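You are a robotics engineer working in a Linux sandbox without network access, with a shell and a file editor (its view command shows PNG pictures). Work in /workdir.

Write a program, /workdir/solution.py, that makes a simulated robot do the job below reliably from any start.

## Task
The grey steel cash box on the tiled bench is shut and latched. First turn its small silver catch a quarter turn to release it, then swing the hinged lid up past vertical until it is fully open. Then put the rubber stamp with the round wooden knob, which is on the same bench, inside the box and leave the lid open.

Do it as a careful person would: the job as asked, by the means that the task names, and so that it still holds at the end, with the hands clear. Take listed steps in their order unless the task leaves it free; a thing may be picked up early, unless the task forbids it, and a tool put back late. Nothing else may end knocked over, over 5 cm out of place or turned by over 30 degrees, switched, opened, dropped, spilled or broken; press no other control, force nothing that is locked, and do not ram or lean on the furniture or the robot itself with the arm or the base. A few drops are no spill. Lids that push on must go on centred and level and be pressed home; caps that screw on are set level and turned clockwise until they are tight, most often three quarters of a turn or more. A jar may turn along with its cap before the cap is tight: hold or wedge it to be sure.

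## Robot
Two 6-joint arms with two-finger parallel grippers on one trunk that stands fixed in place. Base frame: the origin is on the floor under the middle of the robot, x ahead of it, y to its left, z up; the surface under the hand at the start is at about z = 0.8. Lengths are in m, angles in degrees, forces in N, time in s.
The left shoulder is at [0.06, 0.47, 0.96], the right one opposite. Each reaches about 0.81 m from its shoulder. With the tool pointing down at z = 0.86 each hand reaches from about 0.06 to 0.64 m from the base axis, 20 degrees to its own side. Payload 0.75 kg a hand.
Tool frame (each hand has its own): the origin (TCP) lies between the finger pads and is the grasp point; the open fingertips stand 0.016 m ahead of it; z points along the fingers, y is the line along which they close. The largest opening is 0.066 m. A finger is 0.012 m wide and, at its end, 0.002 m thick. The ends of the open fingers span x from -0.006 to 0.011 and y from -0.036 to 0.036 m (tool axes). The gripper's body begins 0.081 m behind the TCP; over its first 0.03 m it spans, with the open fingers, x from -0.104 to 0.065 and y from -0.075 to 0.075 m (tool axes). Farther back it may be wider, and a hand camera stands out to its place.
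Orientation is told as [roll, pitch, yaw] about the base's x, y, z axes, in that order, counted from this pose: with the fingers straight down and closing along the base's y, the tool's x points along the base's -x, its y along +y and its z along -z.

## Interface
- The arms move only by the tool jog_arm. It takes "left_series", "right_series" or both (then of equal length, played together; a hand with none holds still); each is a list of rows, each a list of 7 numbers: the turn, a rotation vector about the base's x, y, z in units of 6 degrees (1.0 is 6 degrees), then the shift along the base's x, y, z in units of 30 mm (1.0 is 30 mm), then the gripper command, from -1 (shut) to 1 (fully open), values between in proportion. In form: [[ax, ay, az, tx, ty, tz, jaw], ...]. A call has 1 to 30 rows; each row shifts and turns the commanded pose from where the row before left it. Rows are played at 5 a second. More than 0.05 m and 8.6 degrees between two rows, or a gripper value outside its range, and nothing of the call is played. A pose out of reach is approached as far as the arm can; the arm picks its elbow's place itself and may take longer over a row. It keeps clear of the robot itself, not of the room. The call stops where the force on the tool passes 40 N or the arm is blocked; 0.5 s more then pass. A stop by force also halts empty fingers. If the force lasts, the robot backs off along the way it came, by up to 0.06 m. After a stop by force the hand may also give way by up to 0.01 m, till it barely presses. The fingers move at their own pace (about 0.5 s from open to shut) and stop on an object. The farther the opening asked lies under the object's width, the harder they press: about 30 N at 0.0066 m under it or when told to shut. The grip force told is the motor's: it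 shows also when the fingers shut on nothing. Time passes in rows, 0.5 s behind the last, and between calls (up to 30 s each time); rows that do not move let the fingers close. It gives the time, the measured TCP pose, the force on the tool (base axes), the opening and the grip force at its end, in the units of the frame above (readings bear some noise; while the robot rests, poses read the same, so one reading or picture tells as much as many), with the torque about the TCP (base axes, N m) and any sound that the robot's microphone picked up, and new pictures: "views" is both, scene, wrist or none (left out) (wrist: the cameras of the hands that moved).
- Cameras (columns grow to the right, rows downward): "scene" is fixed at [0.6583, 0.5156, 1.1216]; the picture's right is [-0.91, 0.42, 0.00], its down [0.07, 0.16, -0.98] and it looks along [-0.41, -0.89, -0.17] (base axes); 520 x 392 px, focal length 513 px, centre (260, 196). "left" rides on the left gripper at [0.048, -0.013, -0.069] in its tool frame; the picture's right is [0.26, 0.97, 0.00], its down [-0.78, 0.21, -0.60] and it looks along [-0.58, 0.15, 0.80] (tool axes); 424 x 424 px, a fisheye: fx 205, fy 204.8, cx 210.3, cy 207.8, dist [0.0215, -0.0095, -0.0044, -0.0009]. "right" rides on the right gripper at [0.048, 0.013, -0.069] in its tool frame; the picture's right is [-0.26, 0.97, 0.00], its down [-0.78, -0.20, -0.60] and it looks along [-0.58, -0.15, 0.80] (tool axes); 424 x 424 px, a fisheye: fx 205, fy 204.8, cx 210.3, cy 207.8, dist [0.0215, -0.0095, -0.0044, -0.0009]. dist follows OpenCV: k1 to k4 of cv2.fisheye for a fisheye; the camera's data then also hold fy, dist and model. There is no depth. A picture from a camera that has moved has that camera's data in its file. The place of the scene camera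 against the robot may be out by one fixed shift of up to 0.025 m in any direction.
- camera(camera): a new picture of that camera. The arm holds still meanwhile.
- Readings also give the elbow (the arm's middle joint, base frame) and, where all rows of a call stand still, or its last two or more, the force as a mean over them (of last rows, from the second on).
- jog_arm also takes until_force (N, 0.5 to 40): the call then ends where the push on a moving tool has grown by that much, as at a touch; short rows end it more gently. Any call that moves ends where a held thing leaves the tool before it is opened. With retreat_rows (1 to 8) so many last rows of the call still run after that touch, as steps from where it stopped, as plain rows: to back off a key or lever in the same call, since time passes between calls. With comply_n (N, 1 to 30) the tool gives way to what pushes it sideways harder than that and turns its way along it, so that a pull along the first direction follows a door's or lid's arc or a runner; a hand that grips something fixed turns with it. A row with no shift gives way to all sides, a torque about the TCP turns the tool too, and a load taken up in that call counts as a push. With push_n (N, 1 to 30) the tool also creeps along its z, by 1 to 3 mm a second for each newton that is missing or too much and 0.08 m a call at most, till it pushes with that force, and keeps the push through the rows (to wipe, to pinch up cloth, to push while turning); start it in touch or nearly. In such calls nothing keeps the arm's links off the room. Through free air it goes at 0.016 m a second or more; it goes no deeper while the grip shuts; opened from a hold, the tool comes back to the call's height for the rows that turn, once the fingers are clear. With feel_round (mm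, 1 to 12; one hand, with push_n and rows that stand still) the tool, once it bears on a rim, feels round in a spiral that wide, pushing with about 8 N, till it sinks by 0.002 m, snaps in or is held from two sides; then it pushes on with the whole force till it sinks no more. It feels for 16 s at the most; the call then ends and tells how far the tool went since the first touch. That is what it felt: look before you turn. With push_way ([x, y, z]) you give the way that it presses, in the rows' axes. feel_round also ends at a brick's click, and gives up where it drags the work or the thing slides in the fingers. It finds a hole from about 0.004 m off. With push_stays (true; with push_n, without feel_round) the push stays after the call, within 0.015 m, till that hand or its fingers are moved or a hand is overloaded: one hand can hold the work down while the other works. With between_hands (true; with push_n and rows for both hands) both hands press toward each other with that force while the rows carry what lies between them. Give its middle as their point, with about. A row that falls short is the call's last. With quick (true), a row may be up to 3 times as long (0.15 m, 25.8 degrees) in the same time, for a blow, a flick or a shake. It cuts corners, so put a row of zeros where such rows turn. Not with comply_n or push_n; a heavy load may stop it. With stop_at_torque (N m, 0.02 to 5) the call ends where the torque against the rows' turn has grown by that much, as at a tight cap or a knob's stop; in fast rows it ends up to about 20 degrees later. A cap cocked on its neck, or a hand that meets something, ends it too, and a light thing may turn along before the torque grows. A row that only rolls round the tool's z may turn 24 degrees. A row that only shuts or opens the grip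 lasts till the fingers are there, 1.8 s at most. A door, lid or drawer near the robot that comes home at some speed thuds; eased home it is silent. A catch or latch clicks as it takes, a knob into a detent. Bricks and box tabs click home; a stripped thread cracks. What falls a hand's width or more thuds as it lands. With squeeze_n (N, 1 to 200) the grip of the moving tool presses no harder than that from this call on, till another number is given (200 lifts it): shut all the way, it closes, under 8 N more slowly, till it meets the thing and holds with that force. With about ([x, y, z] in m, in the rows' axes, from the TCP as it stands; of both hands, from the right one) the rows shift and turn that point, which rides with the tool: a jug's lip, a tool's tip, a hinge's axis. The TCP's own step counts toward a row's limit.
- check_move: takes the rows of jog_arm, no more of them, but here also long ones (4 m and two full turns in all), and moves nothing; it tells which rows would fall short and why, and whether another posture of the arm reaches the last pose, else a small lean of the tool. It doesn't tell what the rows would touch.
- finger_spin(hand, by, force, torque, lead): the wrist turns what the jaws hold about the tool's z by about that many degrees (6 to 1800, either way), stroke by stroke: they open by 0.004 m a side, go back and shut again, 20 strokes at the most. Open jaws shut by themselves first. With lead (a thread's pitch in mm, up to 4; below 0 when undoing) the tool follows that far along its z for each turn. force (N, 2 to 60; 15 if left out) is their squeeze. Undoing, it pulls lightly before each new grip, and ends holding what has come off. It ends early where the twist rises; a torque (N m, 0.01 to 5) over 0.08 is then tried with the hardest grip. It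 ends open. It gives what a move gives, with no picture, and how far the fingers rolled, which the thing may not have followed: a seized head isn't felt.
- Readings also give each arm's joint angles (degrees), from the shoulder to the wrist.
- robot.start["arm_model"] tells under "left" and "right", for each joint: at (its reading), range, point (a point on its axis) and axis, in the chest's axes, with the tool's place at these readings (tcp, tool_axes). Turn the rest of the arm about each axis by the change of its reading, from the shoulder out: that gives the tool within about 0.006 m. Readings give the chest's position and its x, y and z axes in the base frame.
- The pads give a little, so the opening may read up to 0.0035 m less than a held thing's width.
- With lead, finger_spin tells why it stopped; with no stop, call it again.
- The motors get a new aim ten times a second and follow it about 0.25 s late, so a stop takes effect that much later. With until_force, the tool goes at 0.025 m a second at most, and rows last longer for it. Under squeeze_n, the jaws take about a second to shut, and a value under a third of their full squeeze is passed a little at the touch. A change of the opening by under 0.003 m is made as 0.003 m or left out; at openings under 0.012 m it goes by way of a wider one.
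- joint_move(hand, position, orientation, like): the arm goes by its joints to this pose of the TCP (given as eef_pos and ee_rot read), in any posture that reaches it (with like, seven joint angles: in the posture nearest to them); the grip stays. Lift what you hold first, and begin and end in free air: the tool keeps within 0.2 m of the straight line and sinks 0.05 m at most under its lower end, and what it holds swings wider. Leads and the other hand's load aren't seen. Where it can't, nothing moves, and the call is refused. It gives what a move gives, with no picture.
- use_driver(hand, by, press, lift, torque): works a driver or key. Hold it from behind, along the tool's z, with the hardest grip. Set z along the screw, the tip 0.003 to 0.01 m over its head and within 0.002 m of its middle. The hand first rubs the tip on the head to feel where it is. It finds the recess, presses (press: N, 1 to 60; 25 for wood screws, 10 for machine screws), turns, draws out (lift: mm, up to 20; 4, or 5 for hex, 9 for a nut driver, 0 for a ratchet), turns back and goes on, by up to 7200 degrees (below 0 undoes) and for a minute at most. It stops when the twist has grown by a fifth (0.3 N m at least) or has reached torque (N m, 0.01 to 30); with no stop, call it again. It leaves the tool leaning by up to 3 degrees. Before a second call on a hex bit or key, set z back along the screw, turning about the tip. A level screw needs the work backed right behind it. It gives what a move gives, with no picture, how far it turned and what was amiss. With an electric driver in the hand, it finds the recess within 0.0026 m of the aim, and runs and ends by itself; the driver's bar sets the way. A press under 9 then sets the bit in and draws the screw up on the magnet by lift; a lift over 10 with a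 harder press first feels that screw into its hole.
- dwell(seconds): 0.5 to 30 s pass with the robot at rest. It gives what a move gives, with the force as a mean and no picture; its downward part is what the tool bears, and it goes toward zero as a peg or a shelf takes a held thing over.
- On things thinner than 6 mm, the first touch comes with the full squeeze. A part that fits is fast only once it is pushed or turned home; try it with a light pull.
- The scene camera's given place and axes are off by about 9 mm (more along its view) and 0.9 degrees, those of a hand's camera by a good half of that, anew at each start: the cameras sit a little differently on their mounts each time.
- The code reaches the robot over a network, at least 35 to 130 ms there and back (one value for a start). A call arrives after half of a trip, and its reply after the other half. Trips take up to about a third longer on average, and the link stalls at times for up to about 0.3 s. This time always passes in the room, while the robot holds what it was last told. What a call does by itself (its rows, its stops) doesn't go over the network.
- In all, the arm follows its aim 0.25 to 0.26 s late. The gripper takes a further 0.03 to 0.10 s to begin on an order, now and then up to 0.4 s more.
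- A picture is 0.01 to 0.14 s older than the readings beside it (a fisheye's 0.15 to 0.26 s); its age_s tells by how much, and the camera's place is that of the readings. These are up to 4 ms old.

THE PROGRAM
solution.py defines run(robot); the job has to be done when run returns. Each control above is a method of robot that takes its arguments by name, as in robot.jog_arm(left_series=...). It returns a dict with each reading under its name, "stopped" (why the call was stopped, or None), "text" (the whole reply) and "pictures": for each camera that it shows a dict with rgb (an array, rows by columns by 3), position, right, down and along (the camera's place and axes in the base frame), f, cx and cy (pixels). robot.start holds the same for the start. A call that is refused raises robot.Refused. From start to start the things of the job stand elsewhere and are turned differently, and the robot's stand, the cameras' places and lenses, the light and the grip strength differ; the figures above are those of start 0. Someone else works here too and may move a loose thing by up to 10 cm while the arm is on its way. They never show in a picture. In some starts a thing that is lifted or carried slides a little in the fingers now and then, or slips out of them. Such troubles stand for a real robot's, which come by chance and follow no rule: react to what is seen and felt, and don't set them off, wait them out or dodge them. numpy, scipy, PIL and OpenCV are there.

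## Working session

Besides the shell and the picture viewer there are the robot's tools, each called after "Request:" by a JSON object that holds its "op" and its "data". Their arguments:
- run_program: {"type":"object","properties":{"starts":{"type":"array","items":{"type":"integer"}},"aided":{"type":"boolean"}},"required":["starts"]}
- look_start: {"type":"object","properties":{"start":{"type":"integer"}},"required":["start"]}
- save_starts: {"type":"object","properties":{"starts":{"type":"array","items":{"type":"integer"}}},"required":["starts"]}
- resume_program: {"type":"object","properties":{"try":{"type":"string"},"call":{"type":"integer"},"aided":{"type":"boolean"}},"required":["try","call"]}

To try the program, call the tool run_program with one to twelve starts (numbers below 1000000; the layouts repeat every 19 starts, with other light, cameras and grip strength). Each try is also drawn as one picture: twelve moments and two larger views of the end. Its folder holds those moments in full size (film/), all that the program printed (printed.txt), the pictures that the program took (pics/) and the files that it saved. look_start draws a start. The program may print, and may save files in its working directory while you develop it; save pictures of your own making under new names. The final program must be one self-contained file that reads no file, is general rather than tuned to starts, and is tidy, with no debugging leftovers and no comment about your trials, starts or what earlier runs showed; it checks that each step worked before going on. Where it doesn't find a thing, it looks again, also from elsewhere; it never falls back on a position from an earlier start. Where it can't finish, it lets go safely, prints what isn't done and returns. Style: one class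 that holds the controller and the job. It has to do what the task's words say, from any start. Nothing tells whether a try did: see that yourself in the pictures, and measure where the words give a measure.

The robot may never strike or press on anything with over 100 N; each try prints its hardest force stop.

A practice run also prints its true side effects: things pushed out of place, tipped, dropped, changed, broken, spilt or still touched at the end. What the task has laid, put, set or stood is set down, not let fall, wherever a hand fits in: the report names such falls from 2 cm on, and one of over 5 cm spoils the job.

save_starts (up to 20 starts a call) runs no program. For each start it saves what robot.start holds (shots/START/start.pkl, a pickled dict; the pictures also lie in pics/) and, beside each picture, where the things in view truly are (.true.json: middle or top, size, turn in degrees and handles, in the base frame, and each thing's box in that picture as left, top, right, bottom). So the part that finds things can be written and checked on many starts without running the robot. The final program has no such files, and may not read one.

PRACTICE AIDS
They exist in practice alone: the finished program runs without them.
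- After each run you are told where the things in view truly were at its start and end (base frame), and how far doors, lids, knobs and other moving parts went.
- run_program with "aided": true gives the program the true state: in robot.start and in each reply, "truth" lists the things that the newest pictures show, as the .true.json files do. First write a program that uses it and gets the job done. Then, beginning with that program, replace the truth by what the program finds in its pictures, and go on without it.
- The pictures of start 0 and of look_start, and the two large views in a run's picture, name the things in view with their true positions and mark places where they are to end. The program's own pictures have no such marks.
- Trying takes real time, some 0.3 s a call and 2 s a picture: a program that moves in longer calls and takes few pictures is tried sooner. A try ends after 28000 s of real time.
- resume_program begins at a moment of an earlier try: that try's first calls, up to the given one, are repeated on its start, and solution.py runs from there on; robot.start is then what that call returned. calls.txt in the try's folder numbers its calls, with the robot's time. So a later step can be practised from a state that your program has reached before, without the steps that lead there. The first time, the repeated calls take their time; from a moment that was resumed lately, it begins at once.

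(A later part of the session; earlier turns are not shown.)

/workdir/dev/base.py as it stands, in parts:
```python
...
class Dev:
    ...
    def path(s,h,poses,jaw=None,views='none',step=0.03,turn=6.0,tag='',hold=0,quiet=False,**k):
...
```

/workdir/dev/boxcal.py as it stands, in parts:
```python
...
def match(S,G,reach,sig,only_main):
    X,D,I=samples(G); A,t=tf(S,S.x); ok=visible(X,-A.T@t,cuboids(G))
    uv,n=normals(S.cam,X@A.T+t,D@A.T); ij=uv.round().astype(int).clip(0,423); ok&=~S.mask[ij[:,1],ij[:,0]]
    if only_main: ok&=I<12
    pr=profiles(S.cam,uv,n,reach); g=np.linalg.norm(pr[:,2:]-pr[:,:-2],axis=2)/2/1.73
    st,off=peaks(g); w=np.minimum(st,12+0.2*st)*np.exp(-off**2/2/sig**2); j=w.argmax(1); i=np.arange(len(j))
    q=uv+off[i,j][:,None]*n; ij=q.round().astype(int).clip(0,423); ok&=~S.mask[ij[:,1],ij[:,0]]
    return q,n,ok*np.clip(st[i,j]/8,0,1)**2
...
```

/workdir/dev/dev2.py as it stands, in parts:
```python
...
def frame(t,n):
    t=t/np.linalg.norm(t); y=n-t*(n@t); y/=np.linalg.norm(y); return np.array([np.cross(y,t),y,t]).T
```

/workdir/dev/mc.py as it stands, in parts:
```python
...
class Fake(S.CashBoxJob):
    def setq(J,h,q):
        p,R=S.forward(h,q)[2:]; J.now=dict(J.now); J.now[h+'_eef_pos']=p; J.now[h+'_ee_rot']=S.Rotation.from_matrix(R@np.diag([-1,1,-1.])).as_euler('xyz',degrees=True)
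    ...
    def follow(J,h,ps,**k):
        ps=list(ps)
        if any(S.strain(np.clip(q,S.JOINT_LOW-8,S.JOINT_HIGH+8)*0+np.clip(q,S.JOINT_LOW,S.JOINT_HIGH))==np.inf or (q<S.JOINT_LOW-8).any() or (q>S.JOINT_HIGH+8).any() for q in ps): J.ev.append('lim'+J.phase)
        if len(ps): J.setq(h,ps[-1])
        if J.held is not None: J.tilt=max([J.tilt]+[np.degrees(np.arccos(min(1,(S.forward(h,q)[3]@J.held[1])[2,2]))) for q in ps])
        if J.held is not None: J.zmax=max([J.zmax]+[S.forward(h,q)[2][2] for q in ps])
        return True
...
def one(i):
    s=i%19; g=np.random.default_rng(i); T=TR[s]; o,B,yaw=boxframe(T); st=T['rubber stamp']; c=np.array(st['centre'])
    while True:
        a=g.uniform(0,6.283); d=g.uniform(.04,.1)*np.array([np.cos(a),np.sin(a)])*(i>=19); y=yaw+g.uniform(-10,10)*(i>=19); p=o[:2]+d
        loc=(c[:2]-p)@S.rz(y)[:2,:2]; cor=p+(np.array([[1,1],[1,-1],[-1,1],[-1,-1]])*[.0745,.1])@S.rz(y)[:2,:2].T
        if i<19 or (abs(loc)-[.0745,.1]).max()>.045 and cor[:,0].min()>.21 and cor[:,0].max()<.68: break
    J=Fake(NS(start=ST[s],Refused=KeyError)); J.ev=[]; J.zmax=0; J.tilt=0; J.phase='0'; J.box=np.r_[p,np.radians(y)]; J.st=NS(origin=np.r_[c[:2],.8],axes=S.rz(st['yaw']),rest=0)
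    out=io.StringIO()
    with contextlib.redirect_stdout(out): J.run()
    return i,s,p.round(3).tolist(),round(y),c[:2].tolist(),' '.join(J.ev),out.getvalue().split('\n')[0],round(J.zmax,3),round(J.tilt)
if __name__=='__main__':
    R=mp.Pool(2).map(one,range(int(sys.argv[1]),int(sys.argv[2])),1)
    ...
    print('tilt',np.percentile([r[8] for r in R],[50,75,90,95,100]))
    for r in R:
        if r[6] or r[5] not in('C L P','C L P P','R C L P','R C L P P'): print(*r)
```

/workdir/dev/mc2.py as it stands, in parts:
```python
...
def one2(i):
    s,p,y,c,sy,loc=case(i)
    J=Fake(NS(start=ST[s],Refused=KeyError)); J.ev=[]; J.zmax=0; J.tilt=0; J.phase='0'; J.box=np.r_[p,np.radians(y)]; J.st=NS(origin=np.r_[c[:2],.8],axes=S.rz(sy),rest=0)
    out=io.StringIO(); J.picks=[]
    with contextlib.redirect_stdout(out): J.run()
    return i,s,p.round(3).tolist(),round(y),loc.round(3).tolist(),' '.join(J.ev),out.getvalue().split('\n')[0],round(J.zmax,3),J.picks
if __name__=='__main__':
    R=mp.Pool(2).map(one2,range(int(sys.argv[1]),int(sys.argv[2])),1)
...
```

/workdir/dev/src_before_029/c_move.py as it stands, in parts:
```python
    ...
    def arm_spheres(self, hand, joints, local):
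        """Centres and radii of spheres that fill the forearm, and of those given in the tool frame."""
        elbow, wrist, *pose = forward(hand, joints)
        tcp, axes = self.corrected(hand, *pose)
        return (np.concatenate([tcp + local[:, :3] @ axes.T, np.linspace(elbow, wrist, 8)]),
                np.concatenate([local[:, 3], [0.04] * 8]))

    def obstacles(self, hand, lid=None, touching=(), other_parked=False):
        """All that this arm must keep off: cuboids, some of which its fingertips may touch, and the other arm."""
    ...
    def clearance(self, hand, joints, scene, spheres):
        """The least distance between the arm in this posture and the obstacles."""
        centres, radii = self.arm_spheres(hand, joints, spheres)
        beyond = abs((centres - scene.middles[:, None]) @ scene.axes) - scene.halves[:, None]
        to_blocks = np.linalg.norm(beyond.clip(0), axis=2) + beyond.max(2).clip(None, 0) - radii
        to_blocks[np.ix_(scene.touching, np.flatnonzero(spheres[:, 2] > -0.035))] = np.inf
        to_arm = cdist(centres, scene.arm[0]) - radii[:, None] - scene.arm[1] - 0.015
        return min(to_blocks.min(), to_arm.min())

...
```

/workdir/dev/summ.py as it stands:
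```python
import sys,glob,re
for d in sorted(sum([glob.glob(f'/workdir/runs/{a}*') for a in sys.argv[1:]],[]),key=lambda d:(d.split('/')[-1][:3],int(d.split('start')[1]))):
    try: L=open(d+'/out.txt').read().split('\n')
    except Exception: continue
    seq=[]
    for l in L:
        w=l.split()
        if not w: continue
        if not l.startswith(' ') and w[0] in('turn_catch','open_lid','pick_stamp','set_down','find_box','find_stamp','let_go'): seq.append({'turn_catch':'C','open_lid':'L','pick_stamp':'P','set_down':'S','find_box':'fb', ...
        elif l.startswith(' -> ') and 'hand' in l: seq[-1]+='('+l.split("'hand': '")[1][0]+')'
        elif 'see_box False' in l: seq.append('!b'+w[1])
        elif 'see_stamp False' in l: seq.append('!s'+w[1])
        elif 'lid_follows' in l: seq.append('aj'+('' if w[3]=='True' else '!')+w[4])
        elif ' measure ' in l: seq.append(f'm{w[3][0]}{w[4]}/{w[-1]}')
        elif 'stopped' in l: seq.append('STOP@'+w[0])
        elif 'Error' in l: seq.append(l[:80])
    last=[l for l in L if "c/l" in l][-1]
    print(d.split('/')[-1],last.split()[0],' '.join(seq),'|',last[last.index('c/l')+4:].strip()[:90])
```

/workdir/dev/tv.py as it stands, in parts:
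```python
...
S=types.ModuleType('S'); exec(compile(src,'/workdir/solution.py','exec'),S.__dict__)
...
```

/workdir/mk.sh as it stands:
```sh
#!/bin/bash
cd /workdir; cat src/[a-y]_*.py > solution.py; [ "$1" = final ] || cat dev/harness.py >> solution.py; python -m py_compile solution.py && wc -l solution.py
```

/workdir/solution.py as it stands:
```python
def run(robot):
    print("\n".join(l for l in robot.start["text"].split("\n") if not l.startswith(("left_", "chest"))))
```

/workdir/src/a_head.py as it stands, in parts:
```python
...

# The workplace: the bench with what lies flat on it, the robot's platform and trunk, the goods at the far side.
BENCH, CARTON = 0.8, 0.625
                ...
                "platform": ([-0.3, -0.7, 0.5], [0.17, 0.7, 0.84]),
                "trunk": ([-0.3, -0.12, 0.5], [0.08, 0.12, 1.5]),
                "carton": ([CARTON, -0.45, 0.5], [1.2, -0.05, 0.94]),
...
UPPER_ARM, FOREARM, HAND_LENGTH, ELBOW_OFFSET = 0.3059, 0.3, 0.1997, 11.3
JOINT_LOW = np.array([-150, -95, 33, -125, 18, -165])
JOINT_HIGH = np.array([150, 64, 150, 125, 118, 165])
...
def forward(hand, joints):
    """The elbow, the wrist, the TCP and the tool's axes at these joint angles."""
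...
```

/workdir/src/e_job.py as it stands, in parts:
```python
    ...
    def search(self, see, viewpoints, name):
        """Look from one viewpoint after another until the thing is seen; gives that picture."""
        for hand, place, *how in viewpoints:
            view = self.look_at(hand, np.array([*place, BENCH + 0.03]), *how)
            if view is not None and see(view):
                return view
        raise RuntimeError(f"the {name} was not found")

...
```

```bash
cd /workdir && python - <<'EOF'
import sys; sys.path.insert(0,'dev'); from sub import *
sub(A,'''# The workplace: the bench with what lies flat on it, the robot's platform and trunk, the goods at the far side.''','''# The workplace: the bench with what lies flat on it, the robot's fixed parts, the goods at the far side.''')
sub(A,'''                "trunk": (''','''                "left pedestal": ([-0.02, 0.39, 0.5], [0.14, 0.55, 0.96]),
                "right pedestal": ([-0.02, -0.55, 0.5], [0.14, -0.39, 0.96]),
                "trunk": (''')
sub(A,"JOINT_LOW = np.array([-150, -95, 33,","JOINT_LOW = np.array([-150, -70, 33,")
sub(C,'''        """The least distance between the arm in this posture and the obstacles."""''','''        """The least distance between the arm in this posture and the obstacles, its own upper arm included."""''')
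sub(C,'''        return min(to_blocks.min(), to_arm.min())''','''        upper_arm = np.linspace(SHOULDER[hand], centres[len(spheres)], 7)
        to_itself = cdist(centres[:len(spheres)], upper_arm) - spheres[:, 3:] - 0.07
        return min(to_blocks.min(), to_arm.min(), to_itself.min())''')
sub(C,'''        """Centres and radii of spheres that fill the forearm, and of those given in the tool frame."""''','''        """Centres and radii of the spheres given in the tool frame, then of spheres from the elbow to the wrist."""''')
sub('dev/mc.py',"        if len(ps): J.setq(h,ps[-1])\n","        if len(ps): J.setq(h,ps[-1])\n        J.near=min([getattr(J,'near',9)]+[np.linalg.norm(S.forward(h,q)[2]-S.SHOULDER[h]) for q in ps]); J.back=min([getattr(J,'back',9)]+[q[1] for q in ps])\n")
sub('dev/mc.py',"round(J.zmax,3),round(J.tilt)\n","round(J.zmax,3),round(J.tilt),round(J.near,3),round(J.back)\n")
sub('dev/mc.py',"    for r in R:\n","    print('near',np.percentile([r[9] for r in R],[0,2,10,50]),'back',np.percentile([r[10] for r in R],[0,2,10,50]))\n    for r in R:\n")
sub('dev/mc2.py',"round(J.zmax,3),J.picks\n","round(J.zmax,3),J.picks,round(J.near,3),round(J.back),round(J.tilt)\n")
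sub('dev/mc2.py',"    for r in R:\n","    print('near',np.percentile([r[9] for r in R],[0,2,10,50]),'back',np.percentile([r[10] for r in R],[0,2,10,50]),'tilt',np.percentile([r[11] for r in R],[50,90,100]))\n    for r in R:\n")
EOF
./mk.sh; awk 'length>120' src/*.py; cd dev; time python mc.py 0 120; time python mc2.py 0 80 0.1
```

```text
1539 solution.py
Counter({('C L P', ''): 93, ('C L P P', ''): 21, ('R C L P', ''): 6})
zmax [0.978  0.993  1.0751 1.257 ]
tilt [14.   21.   34.1  45.25 68.  ]
near [0.154 0.222 0.28  0.28 ] back [-46. -46. -35. -35.]
Counter({('C L P', ''): 49, ('R C L P', ''): 26, ('C L P P', ''): 3, ('R C L P P', ''): 2})
zmax [0.9775 0.996  1.0532 1.194 ]
near [0.193 0.221 0.222 0.28 ] back [-46. -46. -46. -35.] tilt [13.  39.4 61. ]
4 3 [0.463, 0.078] -173 [0.101, 0.174] C L P  0.963 [('l', 40, 5)] 0.28 -35 9
13 14 [0.54, 0.013] 90 [-0.139, 0.177] C L P  0.999 [('l', 40, 2)] 0.28 -35 24
14 16 [0.47, 0.109] -134 [0.16, 0.167] C L P  0.983 [('r', 40, 3)] 0.28 -35 12
25 14 [0.509, 0.036] 98 [-0.139, 0.167] C L P  1.014 [('l', 40, 5)] 0.28 -35 19
29 3 [0.48, 0.063] -170 [0.124, 0.151] C L P  0.989 [('l', 40, 4)] 0.28 -35 17
31 14 [0.514, 0.059] 95 [-0.17, 0.166] C L P  1.012 [('l', 40, 6)] 0.28 -35 19
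38 14 [0.533, 0.022] 93 [-0.139, 0.177] C L P  0.975 [('l', 40, 2)] 0.28 -35 21
42 14 [0.527, 0.031] 99 [-0.13, 0.185] C L P  0.965 [('l', 40, 2)] 0.28 -35 16
51 3 [0.471, 0.079] -171 [0.112, 0.172] C L P  1.015 [('l', 40, 2)] 0.28 -35 17
62 16 [0.474, 0.106] -143 [0.134, 0.185] C L P  0.981 [('r', 40, 3)] 0.28 -35 13
real	3m26.782s
user	6m45.913s
sys	0m0.173s

real	2m24.219s
user	4m43.440s
sys	0m0.144s
```

Request:
{"op": "run_program", "data": {"starts": [110,15,34,72,91,216,7,26,14,16], "aided": true}}

```text
start 110: the program ran to its end; ended at 268 s after 124 calls; force stops 0; side effects: none; picture: runs/031_start110/film.png
truly, at the start (base frame, m): cash box catch middle [0.27, -0.032, 0.873], turned to -0.0 degrees (shut 0.0, open 90.0); cash box lid middle [0.359, -0.073, 0.865], turned to -0.0 degrees (shut 0.0, open 100.0); rubber stamp middle [0.33, -0.235, 0.839], turned 5.0 degrees; cash box middle [0.357, -0.069, 0.834], turned 115.0 degrees; ink pad middle [0.41, 0.25, 0.808], turned -90.0 degrees
truly, at the end (base frame, m): cash box catch middle [0.275, -0.019, 0.873], turned to 90.0 degrees (shut 0.0, open 90.0); cash box lid middle [0.398, -0.156, 0.94], turned to 100.0 degrees (shut 0.0, open 100.0); rubber stamp middle [0.356, -0.072, 0.841], turned -23.0 degrees; cash box middle [0.358, -0.067, 0.834], turned 114.0 degrees; ink pad middle [0.41, 0.25, 0.808], turned -90.0 degrees
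truly, parts that move: cash box catch turns from 0 (shut) to 90 (open) degrees: -0 at the start, -0 to 90 on the way, 90 at the end; cash box lid turns from 0 (shut) to 100 (open) degrees: -0 at the start, -0 to 100 on the way, 100 at the end

start 15: the program ran to its end; ended at 264 s after 131 calls; force stops 0; side effects: none; picture: runs/031_start15/film.png
truly, at the start (base frame, m): cash box catch middle [0.27, -0.032, 0.873], turned to -0.0 degrees (shut 0.0, open 90.0); cash box lid middle [0.359, -0.073, 0.865], turned to -0.0 degrees (shut 0.0, open 100.0); rubber stamp middle [0.33, -0.235, 0.839], turned 5.0 degrees; cash box middle [0.357, -0.069, 0.834], turned 114.0 degrees; ink pad middle [0.41, 0.25, 0.808], turned -90.0 degrees
truly, at the end (base frame, m): cash box catch middle [0.275, -0.02, 0.873], turned to 90.0 degrees (shut 0.0, open 90.0); cash box lid middle [0.398, -0.157, 0.94], turned to 100.0 degrees (shut 0.0, open 100.0); rubber stamp middle [0.359, -0.064, 0.841], turned -22.0 degrees; cash box middle [0.358, -0.067, 0.834], turned 114.0 degrees; ink pad middle [0.41, 0.25, 0.808], turned -90.0 degrees
truly, parts that move: cash box catch turns from 0 (shut) to 90 (open) degrees: -0 at the start, -0 to 90 on the way, 90 at the end; cash box lid turns from 0 (shut) to 100 (open) degrees: -0 at the start, -0 to 100 on the way, 100 at the end

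start 34: the program ran to its end; ended at 280 s after 135 calls; force stops 0; side effects: none; picture: runs/031_start34/film.png
truly, at the start (base frame, m): cash box catch middle [0.27, -0.032, 0.873], turned to -0.0 degrees (shut 0.0, open 90.0); cash box lid middle [0.359, -0.073, 0.865], turned to -0.0 degrees (shut 0.0, open 100.0); rubber stamp middle [0.33, -0.235, 0.839], turned 5.0 degrees; cash box middle [0.357, -0.069, 0.834], turned 115.0 degrees; ink pad middle [0.41, 0.25, 0.808], turned -90.0 degrees
truly, at the end (base frame, m): cash box catch middle [0.303, 0.012, 0.873], turned to 90.0 degrees (shut 0.0, open 90.0); cash box lid middle [0.435, -0.117, 0.94], turned to 100.0 degrees (shut 0.0, open 100.0); rubber stamp middle [0.374, -0.04, 0.841], turned -128.0 degrees; cash box middle [0.389, -0.03, 0.834], turned 118.0 degrees; ink pad middle [0.41, 0.25, 0.808], turned -90.0 degrees
truly, parts that move: cash box catch turns from 0 (shut) to 90 (open) degrees: -0 at the start, -0 to 90 on the way, 90 at the end; cash box lid turns from 0 (shut) to 100 (open) degrees: -0 at the start, -0 to 100 on the way, 100 at the end

start 72: the program ran to its end; ended at 269 s after 128 calls; force stops 0; side effects: none; picture: runs/031_start72/film.png
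truly, at the start (base frame, m): cash box catch middle [0.27, -0.032, 0.873], turned to -0.0 degrees (shut 0.0, open 90.0); cash box lid middle [0.359, -0.073, 0.865], turned to -0.0 degrees (shut 0.0, open 100.0); rubber stamp middle [0.33, -0.235, 0.839], turned 5.0 degrees; cash box middle [0.357, -0.069, 0.834], turned 115.0 degrees; ink pad middle [0.41, 0.25, 0.808], turned -90.0 degrees
truly, at the end (base frame, m): cash box catch middle [0.275, -0.02, 0.873], turned to 90.0 degrees (shut 0.0, open 90.0); cash box lid middle [0.399, -0.156, 0.94], turned to 100.0 degrees (shut 0.0, open 100.0); rubber stamp middle [0.366, -0.069, 0.841], turned -97.0 degrees; cash box middle [0.358, -0.067, 0.834], turned 115.0 degrees; ink pad middle [0.41, 0.25, 0.808], turned -90.0 degrees
truly, parts that move: cash box catch turns from 0 (shut) to 90 (open) degrees: -0 at the start, -0 to 90 on the way, 90 at the end; cash box lid turns from 0 (shut) to 100 (open) degrees: -0 at the start, -0 to 100 on the way, 100 at the end

start 91: the program ran to its end; ended at 266 s after 133 calls; force stops 0; side effects: none; picture: runs/031_start91/film.png
truly, at the start (base frame, m): cash box catch middle [0.27, -0.032, 0.873], turned to -0.0 degrees (shut 0.0, open 90.0); cash box lid middle [0.359, -0.073, 0.865], turned to -0.0 degrees (shut 0.0, open 100.0); rubber stamp middle [0.33, -0.235, 0.839], turned 5.0 degrees; cash box middle [0.357, -0.069, 0.834], turned 114.0 degrees; ink pad middle [0.41, 0.25, 0.808], turned -90.0 degrees; clear bag middle [0.81, -0.3, 0.86], its own corners [[0.705, -0.208, 0.854], [0.668, -0.306, 0.858], [0.918, -0.389, 0.864], [0.948, -0.283, 0.861]], 95% lying open; clear bag middle [0.808, -0.261, 0.854], its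 own corners [[0.663, -0.24, 0.856], [0.692, -0.349, 0.857], [0.951, -0.282, 0.854], [0.922, -0.178, 0.838]], 99% lying open; cardboard box middle [0.816, -0.297, 0.868], turned -90.0 degrees; welded bag block middle [0.825, -0.316, 0.842], turned -89.0 degrees
truly, at the end (base frame, m): cash box catch middle [0.302, -0.061, 0.873], turned to 90.0 degrees (shut 0.0, open 90.0); cash box lid middle [0.419, -0.203, 0.94], turned to 100.0 degrees (shut 0.0, open 100.0); rubber stamp middle [0.379, -0.119, 0.841], turned -6.0 degrees; cash box middle [0.383, -0.112, 0.834], turned 112.0 degrees; ink pad middle [0.41, 0.25, 0.808], turned -90.0 degrees
truly, parts that move: cash box catch turns from 0 (shut) to 90 (open) degrees: -0 at the start, -0 to 90 on the way, 90 at the end; cash box lid turns from 0 (shut) to 100 (open) degrees: -0 at the start, -0 to 100 on the way, 100 at the end

start 216: the program ran to its end; ended at 216 s after 118 calls; force stops 0; side effects: none; picture: runs/031_start216/film.png
truly, at the start (base frame, m): cash box catch middle [0.401, -0.17, 0.873], turned to -0.0 degrees (shut 0.0, open 90.0); cash box lid middle [0.369, -0.077, 0.865], turned to -0.0 degrees (shut 0.0, open 100.0); rubber stamp middle [0.426, -0.316, 0.839], turned 135.0 degrees; cash box middle [0.368, -0.081, 0.834], turned -112.0 degrees; ink pad middle [0.41, 0.25, 0.808], turned -90.0 degrees
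truly, at the end (base frame, m): cash box catch middle [0.451, -0.133, 0.873], turned to 90.0 degrees (shut 0.0, open 90.0); cash box lid middle [0.464, 0.051, 0.94], turned to 100.0 degrees (shut 0.0, open 100.0); rubber stamp middle [0.425, -0.036, 0.841], turned 163.0 degrees; cash box middle [0.428, -0.04, 0.834], turned -112.0 degrees; ink pad middle [0.41, 0.25, 0.808], turned -90.0 degrees
truly, parts that move: cash box catch turns from 0 (shut) to 90 (open) degrees: -0 at the start, -0 to 90 on the way, 90 at the end; cash box lid turns from 0 (shut) to 100 (open) degrees: -0 at the start, -0 to 100 on the way, 100 at the end; dial scale cradle slides from -2 (shut) to 16 (open) mm: -0 at the start, -0 to -0 on the way, -0 at the end

start 7: the program ran to its end; ended at 182 s after 97 calls; force stops 0; side effects: none; picture: runs/031_start7/film.png
truly, at the start (base frame, m): cash box catch middle [0.401, -0.17, 0.873], turned to -0.0 degrees (shut 0.0, open 90.0); cash box lid middle [0.369, -0.077, 0.865], turned to -0.0 degrees (shut 0.0, open 100.0); rubber stamp middle [0.426, -0.316, 0.839], turned 135.0 degrees; cash box middle [0.368, -0.081, 0.834], turned -112.0 degrees; ink pad middle [0.41, 0.25, 0.808], turned -90.0 degrees
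truly, at the end (base frame, m): cash box catch middle [0.399, -0.167, 0.873], turned to 86.3 degrees (shut 0.0, open 90.0); cash box lid middle [0.407, 0.017, 0.94], turned to 100.0 degrees (shut 0.0, open 100.0); rubber stamp middle [0.369, -0.07, 0.841], turned -48.0 degrees; cash box middle [0.373, -0.075, 0.834], turned -110.0 degrees; ink pad middle [0.41, 0.25, 0.808], turned -90.0 degrees
truly, parts that move: cash box catch turns from 0 (shut) to 90 (open) degrees: -0 at the start, -0 to 90 on the way, 86.3 at the end; cash box lid turns from 0 (shut) to 100 (open) degrees: -0 at the start, -0 to 100 on the way, 100 at the end

start 26: the program ran to its end; ended at 192 s after 100 calls; force stops 0; side effects: none; picture: runs/031_start26/film.png
truly, at the start (base frame, m): cash box catch middle [0.401, -0.17, 0.873], turned to -0.0 degrees (shut 0.0, open 90.0); cash box lid middle [0.369, -0.078, 0.865], turned to -0.0 degrees (shut 0.0, open 100.0); rubber stamp middle [0.426, -0.316, 0.839], turned 135.0 degrees; cash box middle [0.368, -0.081, 0.834], turned -112.0 degrees; ink pad middle [0.41, 0.25, 0.808], turned -90.0 degrees
truly, at the end (base frame, m): cash box catch middle [0.395, -0.172, 0.873], turned to 81.7 degrees (shut 0.0, open 90.0); cash box lid middle [0.403, 0.011, 0.94], turned to 100.0 degrees (shut 0.0, open 100.0); rubber stamp middle [0.369, -0.079, 0.841], turned 29.0 degrees; cash box middle [0.369, -0.081, 0.834], turned -111.0 degrees; ink pad middle [0.41, 0.25, 0.808], turned -90.0 degrees
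truly, parts that move: cash box catch turns from 0 (shut) to 90 (open) degrees: -0 at the start, -0 to 90 on the way, 81.7 at the end; cash box lid turns from 0 (shut) to 100 (open) degrees: -0 at the start, -0 to 100 on the way, 100 at the end

start 14: the program ran to its end; ended at 242 s after 113 calls; force stops 0; side effects: none; picture: runs/031_start14/film.png
truly, at the start (base frame, m): cash box catch middle [0.387, 0.138, 0.873], turned to -0.0 degrees (shut 0.0, open 90.0); cash box lid middle [0.456, 0.069, 0.865], turned to -0.0 degrees (shut 0.0, open 100.0); rubber stamp middle [0.364, -0.126, 0.839], turned 25.0 degrees; cash box middle [0.456, 0.072, 0.834], turned 94.0 degrees; ink pad middle [0.41, 0.3, 0.808], turned -90.0 degrees
truly, at the end (base frame, m): cash box catch middle [0.396, 0.146, 0.873], turned to 90.0 degrees (shut 0.0, open 90.0); cash box lid middle [0.463, -0.026, 0.94], turned to 100.0 degrees (shut 0.0, open 100.0); rubber stamp middle [0.411, 0.086, 0.841], turned -98.0 degrees; cash box middle [0.457, 0.072, 0.834], turned 94.0 degrees; ink pad middle [0.41, 0.3, 0.808], turned -90.0 degrees
truly, parts that move: cash box catch turns from 0 (shut) to 90 (open) degrees: -0 at the start, -0 to 90 on the way, 90 at the end; cash box lid turns from 0 (shut) to 100 (open) degrees: -0 at the start, -0 to 100 on the way, 100 at the end; scale needle turns from -60 (shut) to 410 (open) degrees: -0 at the start, -0 to -0 on the way, -0 at the end

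start 16: the program ran to its end; ended at 196 s after 93 calls; force stops 0; side effects: none; picture: runs/031_start16/film.png
truly, at the start (base frame, m): cash box catch middle [0.405, 0.002, 0.873], turned to -0.0 degrees (shut 0.0, open 90.0); cash box lid middle [0.42, 0.098, 0.865], turned to -0.0 degrees (shut 0.0, open 100.0); rubber stamp middle [0.48, -0.122, 0.839], turned 50.0 degrees; cash box middle [0.417, 0.096, 0.834], turned -140.0 degrees; ink pad middle [0.46, 0.3, 0.808], turned -90.0 degrees
truly, at the end (base frame, m): cash box catch middle [0.394, 0.001, 0.873], turned to 90.0 degrees (shut 0.0, open 90.0); cash box lid middle [0.484, 0.162, 0.94], turned to 100.0 degrees (shut 0.0, open 100.0); rubber stamp middle [0.396, 0.081, 0.841], turned 65.0 degrees; cash box middle [0.413, 0.095, 0.834], turned -137.0 degrees; ink pad middle [0.46, 0.3, 0.808], turned -90.0 degrees
truly, parts that move: cash box catch turns from 0 (shut) to 90 (open) degrees: -0 at the start, -0 to 90 on the way, 90 at the end; cash box lid turns from 0 (shut) to 100 (open) degrees: -0 at the start, -0 to 100 on the way, 100 at the end
```

```bash
cd /workdir && python dev/summ.py 031; grep -c "leant\|hardest press" runs/031*/out.txt; for s in 26 7; do awk '/^turn_catch/,/^open_lid/' runs/031_start$s/out.txt | tail -16 | cut -c1-190; done; awk '/^turn_catch/,/^open_lid/' runs/029_start214/out.txt | tail -16 | cut -c1-190
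```

```text
031_start7 181.5 fs fb C(r) mc84/86.3 L(r) aj0.8 ml100/100.0(r) P S ml100/100.0 LETGO | [86.3, 100.0] [0.373, -0.075, 0.834] -110.0 0 st [0.369, -0.07, 0.841] 0
031_start14 241.9 fs fb C(l) mc90/90.0 L(l) aj0.76 ml100/100.0(r) P(r) P S ml100/100.0 LETGO | [90.0, 100.0] [0.457, 0.072, 0.834] 94.0 0 st [0.411, 0.086, 0.841] 0
031_start15 263.8 fs fb(r) P S fs fb C(r) mc90/90.0 L(l) aj0.8 ml100/100.0 !s25 fs(r) P S ml100/100.0 LETGO | [90.0, 100.0] [0.358, -0.067, 0.834] 114.0 0 st [0.359, -0.064, 0.841] 0
031_start16 195.9 fs fb C(r) mc90/90.0 L(l) aj0.77 ml102/100.0(r) P S ml102/100.0 LETGO | [90.0, 100.0] [0.413, 0.095, 0.834] -137.0 0 st [0.396, 0.081, 0.841] 0
031_start26 191.7 fs fb C(r) !b5 fb C(r) mc84/81.6 L(r) aj0.84 ml100/100.0(r) P S ml100/100.0 LETGO | [81.7, 100.0] [0.369, -0.081, 0.834] -111.0 0 st [0.369, -0.079, 0.841] 0
031_start34 279.9 fs fb(r) P S fs fb C(r) fb C(l) mc93/90.0 L(l) aj0.81 ml102/100.0(r) P S ml102/100.0 LETGO | [90.0, 100.0] [0.389, -0.03, 0.834] 118.0 0 st [0.374, -0.04, 0.841] 0
031_start72 268.4 fs fb(r) P S fs fb C(r) mc90/90.0 L(l) aj0.78 ml102/100.0 !s23 fs(r) P S ml100/100.0 LETGO | [90.0, 100.0] [0.358, -0.067, 0.834] 115.0 0 st [0.366, -0.069, 0.841] 0
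031_start91 265.6 fs fb(r) P S fs fb C(r) fb C(r) mc90/90.0 L(r) aj0.8 ml100/100.0(r) P S ml100/100.0 LETGO | [90.0, 100.0] [0.383, -0.112, 0.834] 112.0 0 st [0.379, -0.119, 0.841] 0
031_start110 267.7 fs fb(r) P S fs fb C(r) mc90/90.0 L(l) aj0.8 ml100/100.0 !s24 fs(r) P S ml102/100.0 LETGO | [90.0, 100.0] [0.358, -0.067, 0.834] 114.0 0 st [0.356, -0.072, 0.841] 0
031_start216 215.7 fs fb C(r) fb C(r) mc90/90.0 L(r) aj0.8 ml100/100.0 !s19 fs(r) P S ml100/100.0 LETGO | [90.0, 100.0] [0.428, -0.04, 0.834] -112.0 0 st [0.425, -0.036, 0.841] 0
runs/031_start110/out.txt:0
runs/031_start14/out.txt:0
runs/031_start15/out.txt:0
runs/031_start16/out.txt:0
runs/031_start216/out.txt:0
runs/031_start26/out.txt:0
runs/031_start34/out.txt:0
runs/031_start7/out.txt:0
runs/031_start72/out.txt:0
runs/031_start91/out.txt:0
  # 10 see_box True lid 0 [0.8, 0.8, 80] [370.2, -77.6] -113 err [0.2, -1.7] -0.7 arm [-1.4, -1.8, -1.2] [-2.1, -3.1, 6.2] 0.0
    66.7 r 3  [400.1, -172.9, 891.9] F [2.8, 1.8, 5.9] -0.09 gap 0.0238 0.0 c/l [-0.0, -0.0] [0.368, -0.081, 0.834] -112.0 0 st [0.426, -0.316, 0.839] 0  
   settle [-0.1, -0.1, -0.3] [0.1, -0.0, 0.6]
    68.2 r 4  [400.3, -173.2, 891.4] F [-2.1, -2.2, 5.5] -0.08 gap 0.0035 33.0 c/l [0.1, -0.0] [0.368, -0.081, 0.834] -112.0 0 st [0.426, -0.316, 0.839] 0  
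    70.8 r 10 15 [400.5, -173.5, 891.3] F [0.1, -0.1, 19.9] -0.02 gap 0.0035 32.9 c/l [0.1, -0.0] [0.368, -0.081, 0.834] -112.0 0 st [0.426, -0.316, 0.839] 0  
    76.2 r 24 15 [395.6, -174.6, 888.4] F [0.3, 0.3, 22.7] -0.58 gap 0.0047 33.3 c/l [90.0, -0.0] [0.37, -0.08, 0.834] -111.0 0 st [0.426, -0.316, 0.839] 0  
    79.8 r 15 1 [394.9, -176.1, 888.7] F [-5.7, -3.7, 5.6] -0.48 gap 0.0051 32.8 c/l [90.0, -0.0] [0.369, -0.081, 0.834] -111.0 0 st [0.426, -0.316, 0.839] 0  
    81.5 r 4  [395.2, -177.9, 889.0] F [-7.5, -6.8, 6.4] -0.04 gap 0.0156 0.1 c/l [81.6, -0.0] [0.369, -0.081, 0.834] -111.0 0 st [0.426, -0.316, 0.839] 0  
    83.2 r 6  [392.6, -169.2, 941.1] F [0.8, -1.1, -8.2] 0.0 gap 0.016 0.1 c/l [81.6, -0.0] [0.369, -0.081, 0.834] -111.0 0 st [0.426, -0.316, 0.839] 0  
   settle [-1.4, 4.3, 2.3] [0.4, 0.2, -0.2]
    84.8 r 4  [393.0, -168.6, 942.5] F [-0.3, -0.7, -7.8] -0.01 gap 0.0519 0.1 c/l [81.6, -0.0] [0.369, -0.081, 0.834] -111.0 0 st [0.426, -0.316, 0.839] 0  
    85.6 r 1  [393.0, -168.5, 942.9] F [1.1, -0.1, -7.8] 0.06 gap 0.0519 0.0 c/l [81.6, -0.0] [0.369, -0.081, 0.834] -111.0 0 st [0.426, -0.316, 0.839] 0  
  # 11 see_box True lid 0 [0.9, 0.9, 103] [369.5, -78.2] -111 err [-1.6, -2.5] -0.9 arm [-1.3, -1.7, -0.9] [-2.1, -2.6, 5.9] 0.0
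  # 11 measure catch 84 true 81.6
make_room
open_lid
    49.1 r 3  [399.6, -175.0, 890.8] F [-6.0, -5.8, 1.7] 0.01 gap 0.0239 0.1 c/l [-0.0, -0.0] [0.368, -0.081, 0.834] -112.0 0 st [0.426, -0.316, 0.839] 0  
    50.0 r 2  [399.8, -171.6, 892.5] F [-11.4, -10.1, -0.6] 0.06 gap 0.0239 0.1 c/l [-0.0, -0.0] [0.368, -0.081, 0.834] -112.0 0 st [0.426, -0.316, 0.839] 0  
   settle [-0.2, 0.9, 0.2] [0.1, 0.1, -0.3]
    51.6 r 4  [400.1, -171.4, 892.5] F [-3.3, -4.3, 2.6] -0.01 gap 0.0036 26.0 c/l [-0.0, -0.0] [0.368, -0.081, 0.834] -112.0 0 st [0.426, -0.316, 0.839] 0  
    54.1 r 10 15 [402.6, -169.4, 891.7] F [-0.5, -3.1, 19.5] 0.08 gap 0.0038 26.0 c/l [-0.0, -0.0] [0.369, -0.079, 0.834] -112.0 0 st [0.426, -0.316, 0.839] 0  
    59.7 r 24 15 [396.3, -170.0, 888.5] F [-13.4, -12.2, 18.4] -0.48 gap 0.0047 26.3 c/l [90.0, -0.0] [0.372, -0.077, 0.834] -110.0 0 st [0.426, -0.316, 0.839] 0  
    63.2 r 15 1 [396.2, -170.0, 888.7] F [-6.9, -6.1, 6.4] -0.41 gap 0.0049 26.3 c/l [90.0, -0.0] [0.372, -0.077, 0.834] -110.0 0 st [0.426, -0.316, 0.839] 0  
    64.8 r 4  [397.3, -171.1, 889.0] F [0.8, 0.0, 11.5] -0.05 gap 0.0153 0.0 c/l [77.5, -0.0] [0.372, -0.077, 0.834] -110.0 0 st [0.426, -0.316, 0.839] 0  
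    66.5 r 6  [394.1, -169.8, 935.1] F [4.4, 1.9, -6.8] 0.03 gap 0.0158 0.0 c/l [86.3, -0.0] [0.372, -0.077, 0.834] -110.0 0 st [0.426, -0.316, 0.839] 0  
   settle [-2.6, -2.6, -3.7] [-1.2, 1.1, 0.3]
    68.0 r 4  [394.4, -169.6, 936.2] F [4.9, 5.1, -4.6] 0.04 gap 0.0518 0.2 c/l [86.3, -0.0] [0.372, -0.077, 0.834] -110.0 0 st [0.426, -0.316, 0.839] 0  
    68.8 r 1  [394.4, -169.5, 936.4] F [6.3, 4.7, -3.7] 0.03 gap 0.0518 0.1 c/l [86.3, -0.0] [0.372, -0.077, 0.834] -110.0 0 st [0.426, -0.316, 0.839] 0  
  # 9 see_box True lid 0 [0.85, 0.85, 112] [373.2, -75.4] -112 err [-0.4, -3.5] -1.4 arm [-1.3, -1.9, -0.8] [-2.4, -2.5, 5.6] 0.0
  # 9 measure catch 84 true 86.3
make_room
open_lid
    42.4 l 2  [523.8, 33.6, 885.7] F [-18.4, 18.6, -0.8] -0.01 gap 0.0241 0.1 c/l [-0.0, -0.0] [0.47, 0.112, 0.834] -94.0 0 st [0.414, -0.281, 0.839] 0  
   settle [-0.6, 0.6, -0.5] [0.5, 0.5, -0.1]
    44.0 l 4  [523.6, 33.2, 885.8] F [-7.1, 8.2, 2.8] 0.09 gap 0.0096 31.6 c/l [-0.0, -0.0] [0.47, 0.111, 0.834] -94.0 0 st [0.414, -0.281, 0.839] 0  
    46.6 l 10 15 [527.0, 29.3, 885.0] F [3.2, -2.6, 19.1] 0.07 gap 0.01 31.4 c/l [-0.0, -0.0] [0.474, 0.108, 0.834] -94.0 0 st [0.414, -0.281, 0.839] 0  
    51.9 l 24 15 [533.6, 28.4, 886.3] F [0.3, 2.6, 20.7] -0.53 gap 0.0082 32.3 c/l [90.0, -0.0] [0.473, 0.103, 0.834] -92.0 0 st [0.414, -0.281, 0.839] 0  
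    55.5 l 15 1 [530.7, 31.2, 886.9] F [-10.7, 11.0, 5.5] -0.25 gap 0.008 31.9 c/l [90.0, -0.0] [0.469, 0.105, 0.834] -92.0 0 st [0.414, -0.281, 0.839] 0  
    56.9 l 4  [530.5, 30.6, 887.8] F [-3.9, 2.9, -1.0] 0.05 gap 0.0158 0.1 c/l [89.6, -0.0] [0.469, 0.105, 0.834] -92.0 0 st [0.414, -0.281, 0.839] 0  ["left hand out of reach, approached as
    58.6 l 6  [514.5, 54.0, 916.4] F [19.1, -15.9, -3.3] 0.08 gap 0.0158 0.2 c/l [88.7, -0.0] [0.467, 0.109, 0.834] -91.0 0 st [0.414, -0.281, 0.839] 0  
    59.8 l 3  [520.0, 53.9, 933.2] F [-15.9, 14.6, -2.1] 0.05 gap 0.0158 0.0 c/l [88.7, -0.0] [0.467, 0.109, 0.834] -91.0 0 st [0.414, -0.281, 0.839] 0  
   settle [1.0, 1.5, 1.9] [0.1, -0.3, 0.3]
    61.4 l 4  [519.8, 53.6, 933.0] F [-5.9, 5.3, 1.1] -0.01 gap 0.0518 0.0 c/l [88.7, -0.0] [0.467, 0.109, 0.834] -91.0 0 st [0.414, -0.281, 0.839] 0  
    62.1 l 1  [519.8, 53.6, 932.9] F [-5.4, 5.0, 1.9] -0.06 gap 0.0518 0.1 c/l [88.7, -0.0] [0.467, 0.109, 0.834] -91.0 0 st [0.414, -0.281, 0.839] 0  
  # 9 see_box True lid 0 [0.85, 0.85, 32] [470.1, 114.4] -92 err [2.5, -0.5] -0.8 arm [1.0, -0.7, 4.2] [-2.5, 0.4, 1.0] 0.0
  # 9 measure catch 90 true 88.7
make_room
open_lid
```

```bash
cd /workdir && cat > dev/rel.py <<'EOF'
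import glob,re,sys
for d in sorted(glob.glob('/workdir/runs/0*')):
    if d.split('/')[-1][:3] < sys.argv[1]: continue
    try: L=[l for l in open(d+'/out.txt') if re.match(r'\s+[\d.]+ [lr] ',l)]
    except Exception: continue
    P=[re.search(r'^\s+([\d.]+) ([lr]) (\d+) (\d*) *\[([-\d.]+), ([-\d.]+), ([-\d.]+)\] F \[([-\d.]+), ([-\d.]+), ([-\d.]+)\] ([-\d.]+) gap ([\d.]+) ([\d.]+) c/l \[([-\d.]+)?.*?\] (\[.*?\]|None) (\S+) (\S+)',l) for l in L]
    for i,m in enumerate(P):
        if m and m[4] and m[14] and not (P[i+1] and P[i+1][4]):
            seq=P[i:i+int(sys.argv[2]) if len(sys.argv)>2 else i+3]
            print(d.split('/')[-1].ljust(13),m[2],'|'.join(f" c{q[14]:>5} z{q[7]} F{float(q[8]):4.0f}{float(q[9]):4.0f}{float(q[10]):4.0f} T{q[11]:>5} g{float(q[12])*1000:4.1f} t{q[17]}" for q in seq))
EOF
python dev/rel.py 020
```

```text
020_start13   r  c 90.0 z887.8 F  -7  -6   6 T-0.36 g 4.1 t0| c 90.0 z882.6 F -15 -15  -0 T-0.02 g16.0 t0| c 90.0 z935.2 F  13  13  -0 T-0.04 g16.0 t0
020_start21   r  c 90.0 z887.9 F  -6  -4   8 T-0.42 g 4.3 t0| c 89.3 z888.1 F  -6  -6  -2 T-0.06 g16.1 t0| c 89.3 z930.3 F -20 -21  -5 T 0.04 g16.1 t0
020_start22   r  c 90.0 z891.3 F -10  -9   6 T-0.35 g 6.4 t0| c 90.0 z891.6 F  -4  -3   9 T 0.01 g16.0 t0| c 89.8 z907.1 F   1   0  -8 T 0.03 g16.4 t0
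020_start23   r  c 90.0 z890.4 F   0   2  10 T-0.31 g 5.6 t2| c 90.0 z882.3 F  -6  -4   4 T-0.03 g15.9 t0| c 90.0 z920.0 F   0   1  -8 T-0.01 g15.5 t0
020_start24   l  c 90.0 z886.9 F  -2   5   6 T-0.15 g 8.5 t0| c 90.0 z887.7 F  -7   7   7 T 0.07 g16.0 t0| c 89.1 z915.8 F  20 -16  -3 T 0.07 g16.3 t0
020_start32   r  c 90.0 z887.4 F -10  -9   4 T-0.33 g 4.1 t0| c 89.9 z885.8 F   2   2   5 T-0.02 g15.9 t0| c 89.9 z919.9 F   6   6  -6 T-0.01 g15.9 t0
021_start21   r  c 90.0 z888.3 F   1   4  10 T-0.44 g 4.0 t0| c 90.0 z888.4 F  -6  -5  -2 T-0.03 g15.8 t0| c 90.0 z930.7 F -18 -21  -5 T 0.05 g15.8 t0
021_start22   r  c 90.0 z890.2 F -11 -13   5 T -0.4 g 4.8 t0| c 90.0 z890.0 F  -8 -10   7 T-0.03 g15.6 t0| c 90.0 z928.3 F   1   0  -8 T 0.04 g15.8 t0
021_start25   l  c 90.0 z887.1 F  -9  10   6 T-0.39 g 4.6 t0| c 90.0 z887.2 F   3  -4   2 T-0.02 g15.4 t0| c 90.0 z909.8 F   1  -0  -8 T  0.0 g15.4 t0
021_start32   r  c 90.0 z887.6 F  -0   2   8 T-0.37 g 4.1 t0| c 90.0 z885.3 F  -5  -6   2 T-0.06 g15.9 t0| c 90.0 z939.0 F  -1   0  -8 T-0.05 g15.9 t0
022_start26   r  c 90.0 z888.5 F  -2  -3   7 T-0.55 g 4.7 t0| c 80.9 z888.9 F  -4  -4   8 T-0.06 g15.2 t0| c 80.9 z940.4 F   1  -1  -9 T 0.08 g15.6 t0
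022_start26   r  c 90.0 z891.2 F  -9  -5   6 T-0.48 g 4.3 t0| c 90.0 z887.2 F  -5  -3   3 T-0.08 g16.4 t0| c 90.0 z936.5 F  -1   0  -9 T-0.03 g16.4 t0
022_start27   r  c 90.0 z886.2 F  -7  -8   6 T-0.42 g 4.6 t0| c 90.0 z886.4 F   2   2   1 T-0.02 g16.3 t0| c 90.0 z933.9 F   0   1  -9 T  0.0 g16.3 t0
022_start29   l  c 90.0 z889.8 F   0   1   6 T-0.45 g 4.0 t0| c 90.0 z888.4 F  -7   7   1 T-0.02 g15.8 t0| c 90.0 z940.1 F  -1   2 -10 T 0.01 g15.8 t0
022_start30   r  c 90.0 z888.4 F -14 -12   7 T-0.45 g 6.2 t1| c 90.0 z889.1 F  -7  -8  -3 T-0.04 g15.7 t0| c 90.0 z907.8 F  17  16  -2 T-0.06 g15.7 t0
023_start20   l  c 57.9 z887.9 F  -8  17   6 T-0.04 g 3.5 t0| c 57.9 z887.9 F   1  -1   1 T 0.01 g15.6 t0| c 57.9 z916.5 F  -6  10  -8 T 0.05 g15.6 t0
023_start20   l  c 90.0 z885.5 F  -5  12   7 T-0.45 g 4.3 t0| c 90.0 z885.4 F   2  -1   0 T-0.01 g16.0 t0| c 90.0 z927.8 F  -3   2 -10 T  0.0 g16.0 t0
023_start31   r  c 57.8 z886.7 F  -2  -0   7 T-0.01 g 3.7 t0| c 57.8 z885.8 F  -0   0   5 T-0.06 g15.6 t0| c 57.8 z937.9 F   0   1  -9 T 0.04 g15.6 t0
023_start31   r  c 90.0 z888.9 F  -1   2   8 T-0.44 g 4.4 t0| c 90.0 z888.8 F  -2  -1   4 T-0.03 g16.5 t0| c 90.0 z940.6 F   1   1  -8 T 0.04 g16.5 t0
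023_start33   l  c 57.5 z890.4 F  -7   9   6 T-0.06 g 3.6 t0| c 57.5 z890.4 F   2  -3   1 T-0.07 g15.6 t0| c 57.5 z938.1 F   0   1  -9 T-0.08 g15.6 t0
023_start33   l  c 90.0 z887.7 F  -6   7   6 T-0.45 g 4.6 t0| c 90.0 z887.5 F   3  -2   1 T  0.0 g16.1 t0| c 90.0 z936.7 F   1   1  -9 T-0.01 g16.1 t0
025_start110  r  c 90.0 z886.5 F  -4  -9   5 T-0.44 g 5.0 t0| c 90.0 z884.0 F  -1  -4   4 T-0.08 g16.0 t0| c 90.0 z938.8 F  -0  -0  -9 T-0.04 g16.0 t0
025_start34   r  c 90.0 z886.3 F  -8 -13   4 T-0.51 g 5.7 t0| c 89.8 z886.0 F  -8 -14   3 T-0.02 g15.6 t0| c 90.0 z914.5 F  -2  -1  -8 T-0.07 g15.7 t0
025_start36   r  c 90.0 z887.8 F -13 -13   9 T-0.53 g 4.5 t0| c 90.0 z888.1 F  -0   0  -1 T 0.03 g16.4 t0| c 90.0 z925.2 F  -4  -2 -10 T-0.07 g16.4 t0
025_start39   l  c 90.0 z885.4 F  -5  10   5 T-0.43 g 4.0 t0| c 90.0 z885.4 F   3  -4   1 T-0.03 g15.8 t0| c 90.0 z934.9 F  -1   2  -9 T 0.06 g15.8 t0
025_start42   r  c 90.0 z890.6 F -14 -12   6 T-0.46 g 6.1 t1| c 89.9 z882.8 F  -3  -3   4 T-0.04 g16.3 t0| c 90.0 z924.0 F  19  21  -0 T 0.03 g16.1 t0
025_start50   r  c 90.0 z886.3 F  -4  -1   7 T-0.36 g 4.4 t0| c 90.0 z886.6 F  -1   1   7 T-0.12 g16.5 t0| c 90.0 z939.3 F  -1   2  -8 T  0.0 g16.5 t0
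026_start0    r  c 90.0 z889.7 F -10 -11   5 T-0.44 g 4.3 t0| c 90.0 z889.7 F  -1  -3  -1 T-0.06 g15.9 t0| c 90.0 z924.1 F  -1  -2  -8 T 0.03 g15.9 t0
026_start110  r  c 90.0 z886.5 F  -6 -11   4 T-0.55 g 5.1 t0| c 90.0 z884.6 F  -1  -1   5 T-0.08 g16.2 t0| c 90.0 z936.7 F  -1  -0  -9 T-0.06 g16.2 t0
026_start18   l  c 90.0 z882.0 F  -5   6   8 T-0.51 g10.6 t0| c 90.0 z881.0 F  -2   2  10 T-0.27 g16.3 t0| c 90.0 z917.8 F   0   0  -8 T-0.04 g16.0 t0
026_start2    r  c 90.0 z887.8 F  -9  -7   7 T-0.38 g 3.9 t0| c 90.0 z888.0 F   1   0   0 T-0.05 g15.9 t0| c 90.0 z934.4 F   2   1  -8 T 0.04 g15.9 t0
026_start3    r  c 90.0 z891.2 F -13 -15   5 T-0.38 g 6.4 t0| c 90.0 z891.5 F  -1   0  10 T-0.07 g16.0 t0| c 90.0 z926.6 F   3   5  -7 T 0.08 g16.3 t0
026_start34   r  c 90.0 z887.5 F -11 -10   6 T -0.5 g 5.7 t0| c 90.0 z881.7 F   5   6  10 T 0.02 g15.6 t0| c 90.0 z908.6 F  -1  -1  -9 T-0.05 g15.7 t0
026_start4    r  c 90.0 z881.6 F -14 -12   5 T-0.37 g 9.8 t0| c 90.0 z880.1 F   5   5  11 T 0.01 g16.4 t0| c 90.0 z913.6 F  19  19  -1 T-0.04 g15.7 t0
026_start53   r  c 90.0 z886.1 F  -6  -9   6 T-0.55 g 5.2 t0| c 90.0 z885.0 F  -3  -4   4 T-0.08 g16.1 t0| c 90.0 z937.3 F  -1   0  -9 T-0.03 g16.1 t0
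029_start110  r  c 90.0 z886.7 F  -6  -3   5 T-0.42 g 5.1 t0| c 90.0 z886.8 F  -4  -6   2 T-0.08 g16.2 t0| c 90.0 z941.0 F  -1   1  -9 T-0.03 g16.2 t0
029_start201  r  c 90.0 z887.9 F  -8  -7   7 T-0.46 g 5.8 t2| c 90.0 z888.8 F   7   7   2 T 0.04 g15.5 t0| c 90.0 z932.3 F  -4  -3  -9 T-0.08 g15.5 t0
029_start214  l  c 90.0 z886.9 F -11  11   6 T-0.25 g 8.0 t0| c 89.6 z887.8 F  -4   3  -1 T 0.05 g15.8 t0| c 88.7 z916.4 F  19 -16  -3 T 0.08 g15.8 t0
029_start216  r  c 90.0 z888.7 F  -5  -4   5 T-0.51 g 5.1 t0| c 80.9 z888.9 F   1   2  13 T-0.05 g15.6 t0| c 80.9 z940.1 F   1  -0  -8 T  0.1 g16.0 t0
029_start216  r  c 90.0 z889.5 F  -7  -5   4 T-0.47 g 4.7 t0| c 90.0 z886.5 F  -6  -3   1 T-0.06 g16.4 t0| c 90.0 z939.9 F   1   0  -9 T-0.04 g16.4 t0
029_start3    r  c 90.0 z891.0 F  -7  -8   7 T-0.37 g 6.7 t1| c 90.0 z883.0 F  -3  -3   5 T-0.04 g17.0 t0| c 90.0 z902.6 F   5   6  -6 T  0.1 g16.6 t0
029_start53   r  c 90.0 z886.4 F  -6  -7   6 T-0.48 g 4.9 t0| c 90.0 z885.5 F  -2  -3   4 T-0.01 g16.1 t0| c 90.0 z937.4 F  -1  -0  -9 T-0.03 g16.1 t0
031_start110  r  c 90.0 z886.3 F  -1   2   8 T-0.52 g 5.1 t0| c 90.0 z886.4 F  -2  -2   3 T-0.02 g16.2 t0| c 90.0 z939.5 F   1   2  -8 T-0.03 g16.2 t0
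031_start14   l  c 90.0 z887.0 F  -9  11   5 T-0.49 g 4.7 t0| c 90.0 z887.3 F  -2   1   0 T -0.1 g15.5 t0| c 90.0 z932.8 F  -0   0 -10 T-0.02 g15.5 t0
031_start15   r  c 90.0 z886.5 F  -7 -12   3 T -0.4 g 5.4 t0| c 90.0 z884.5 F   0  -1   5 T-0.01 g16.6 t0| c 90.0 z936.5 F   1   3  -7 T  0.0 g16.6 t0
031_start16   r  c 90.0 z887.1 F -12 -15   8 T-0.49 g 5.2 t1| c 90.0 z887.6 F   3   6   2 T-0.02 g15.7 t0| c 90.0 z901.4 F  -2  -1  -8 T-0.03 g15.7 t0
031_start216  r  c 90.0 z889.0 F  -6  -4   6 T-0.46 g 4.7 t0| c 79.8 z889.3 F  -6  -7   8 T-0.08 g15.2 t0| c 90.0 z932.6 F  -2  -0  -8 T-0.04 g15.6 t0
031_start26   r  c 90.0 z888.7 F  -6  -4   6 T-0.48 g 5.1 t0| c 81.6 z889.0 F  -8  -7   6 T-0.04 g15.6 t0| c 81.6 z941.1 F   1  -1  -8 T  0.0 g16.0 t0
031_start34   l  c 90.0 z889.6 F  -0   5   7 T-0.47 g 4.2 t0| c 90.0 z889.5 F   1  -0   0 T  0.0 g15.9 t0| c 90.0 z933.8 F  -2   2  -9 T  0.0 g15.9 t0
031_start7    r  c 90.0 z888.7 F  -7  -6   6 T-0.41 g 4.9 t0| c 77.5 z889.0 F   1   0  12 T-0.05 g15.3 t0| c 86.3 z935.1 F   4   2  -7 T 0.03 g15.8 t0
031_start72   r  c 90.0 z886.3 F  -8 -12   6 T-0.47 g 5.3 t0| c 90.0 z883.3 F  -4  -8   2 T-0.06 g16.5 t0| c 90.0 z913.9 F  -1  -1  -9 T-0.05 g16.5 t0
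031_start91   r  c 90.0 z886.3 F  -4  -4   7 T-0.48 g 5.9 t0| c 90.0 z885.5 F  -3  -4   4 T-0.04 g15.8 t0| c 90.0 z917.6 F  -1  -0 -10 T-0.07 g15.8 t0
```

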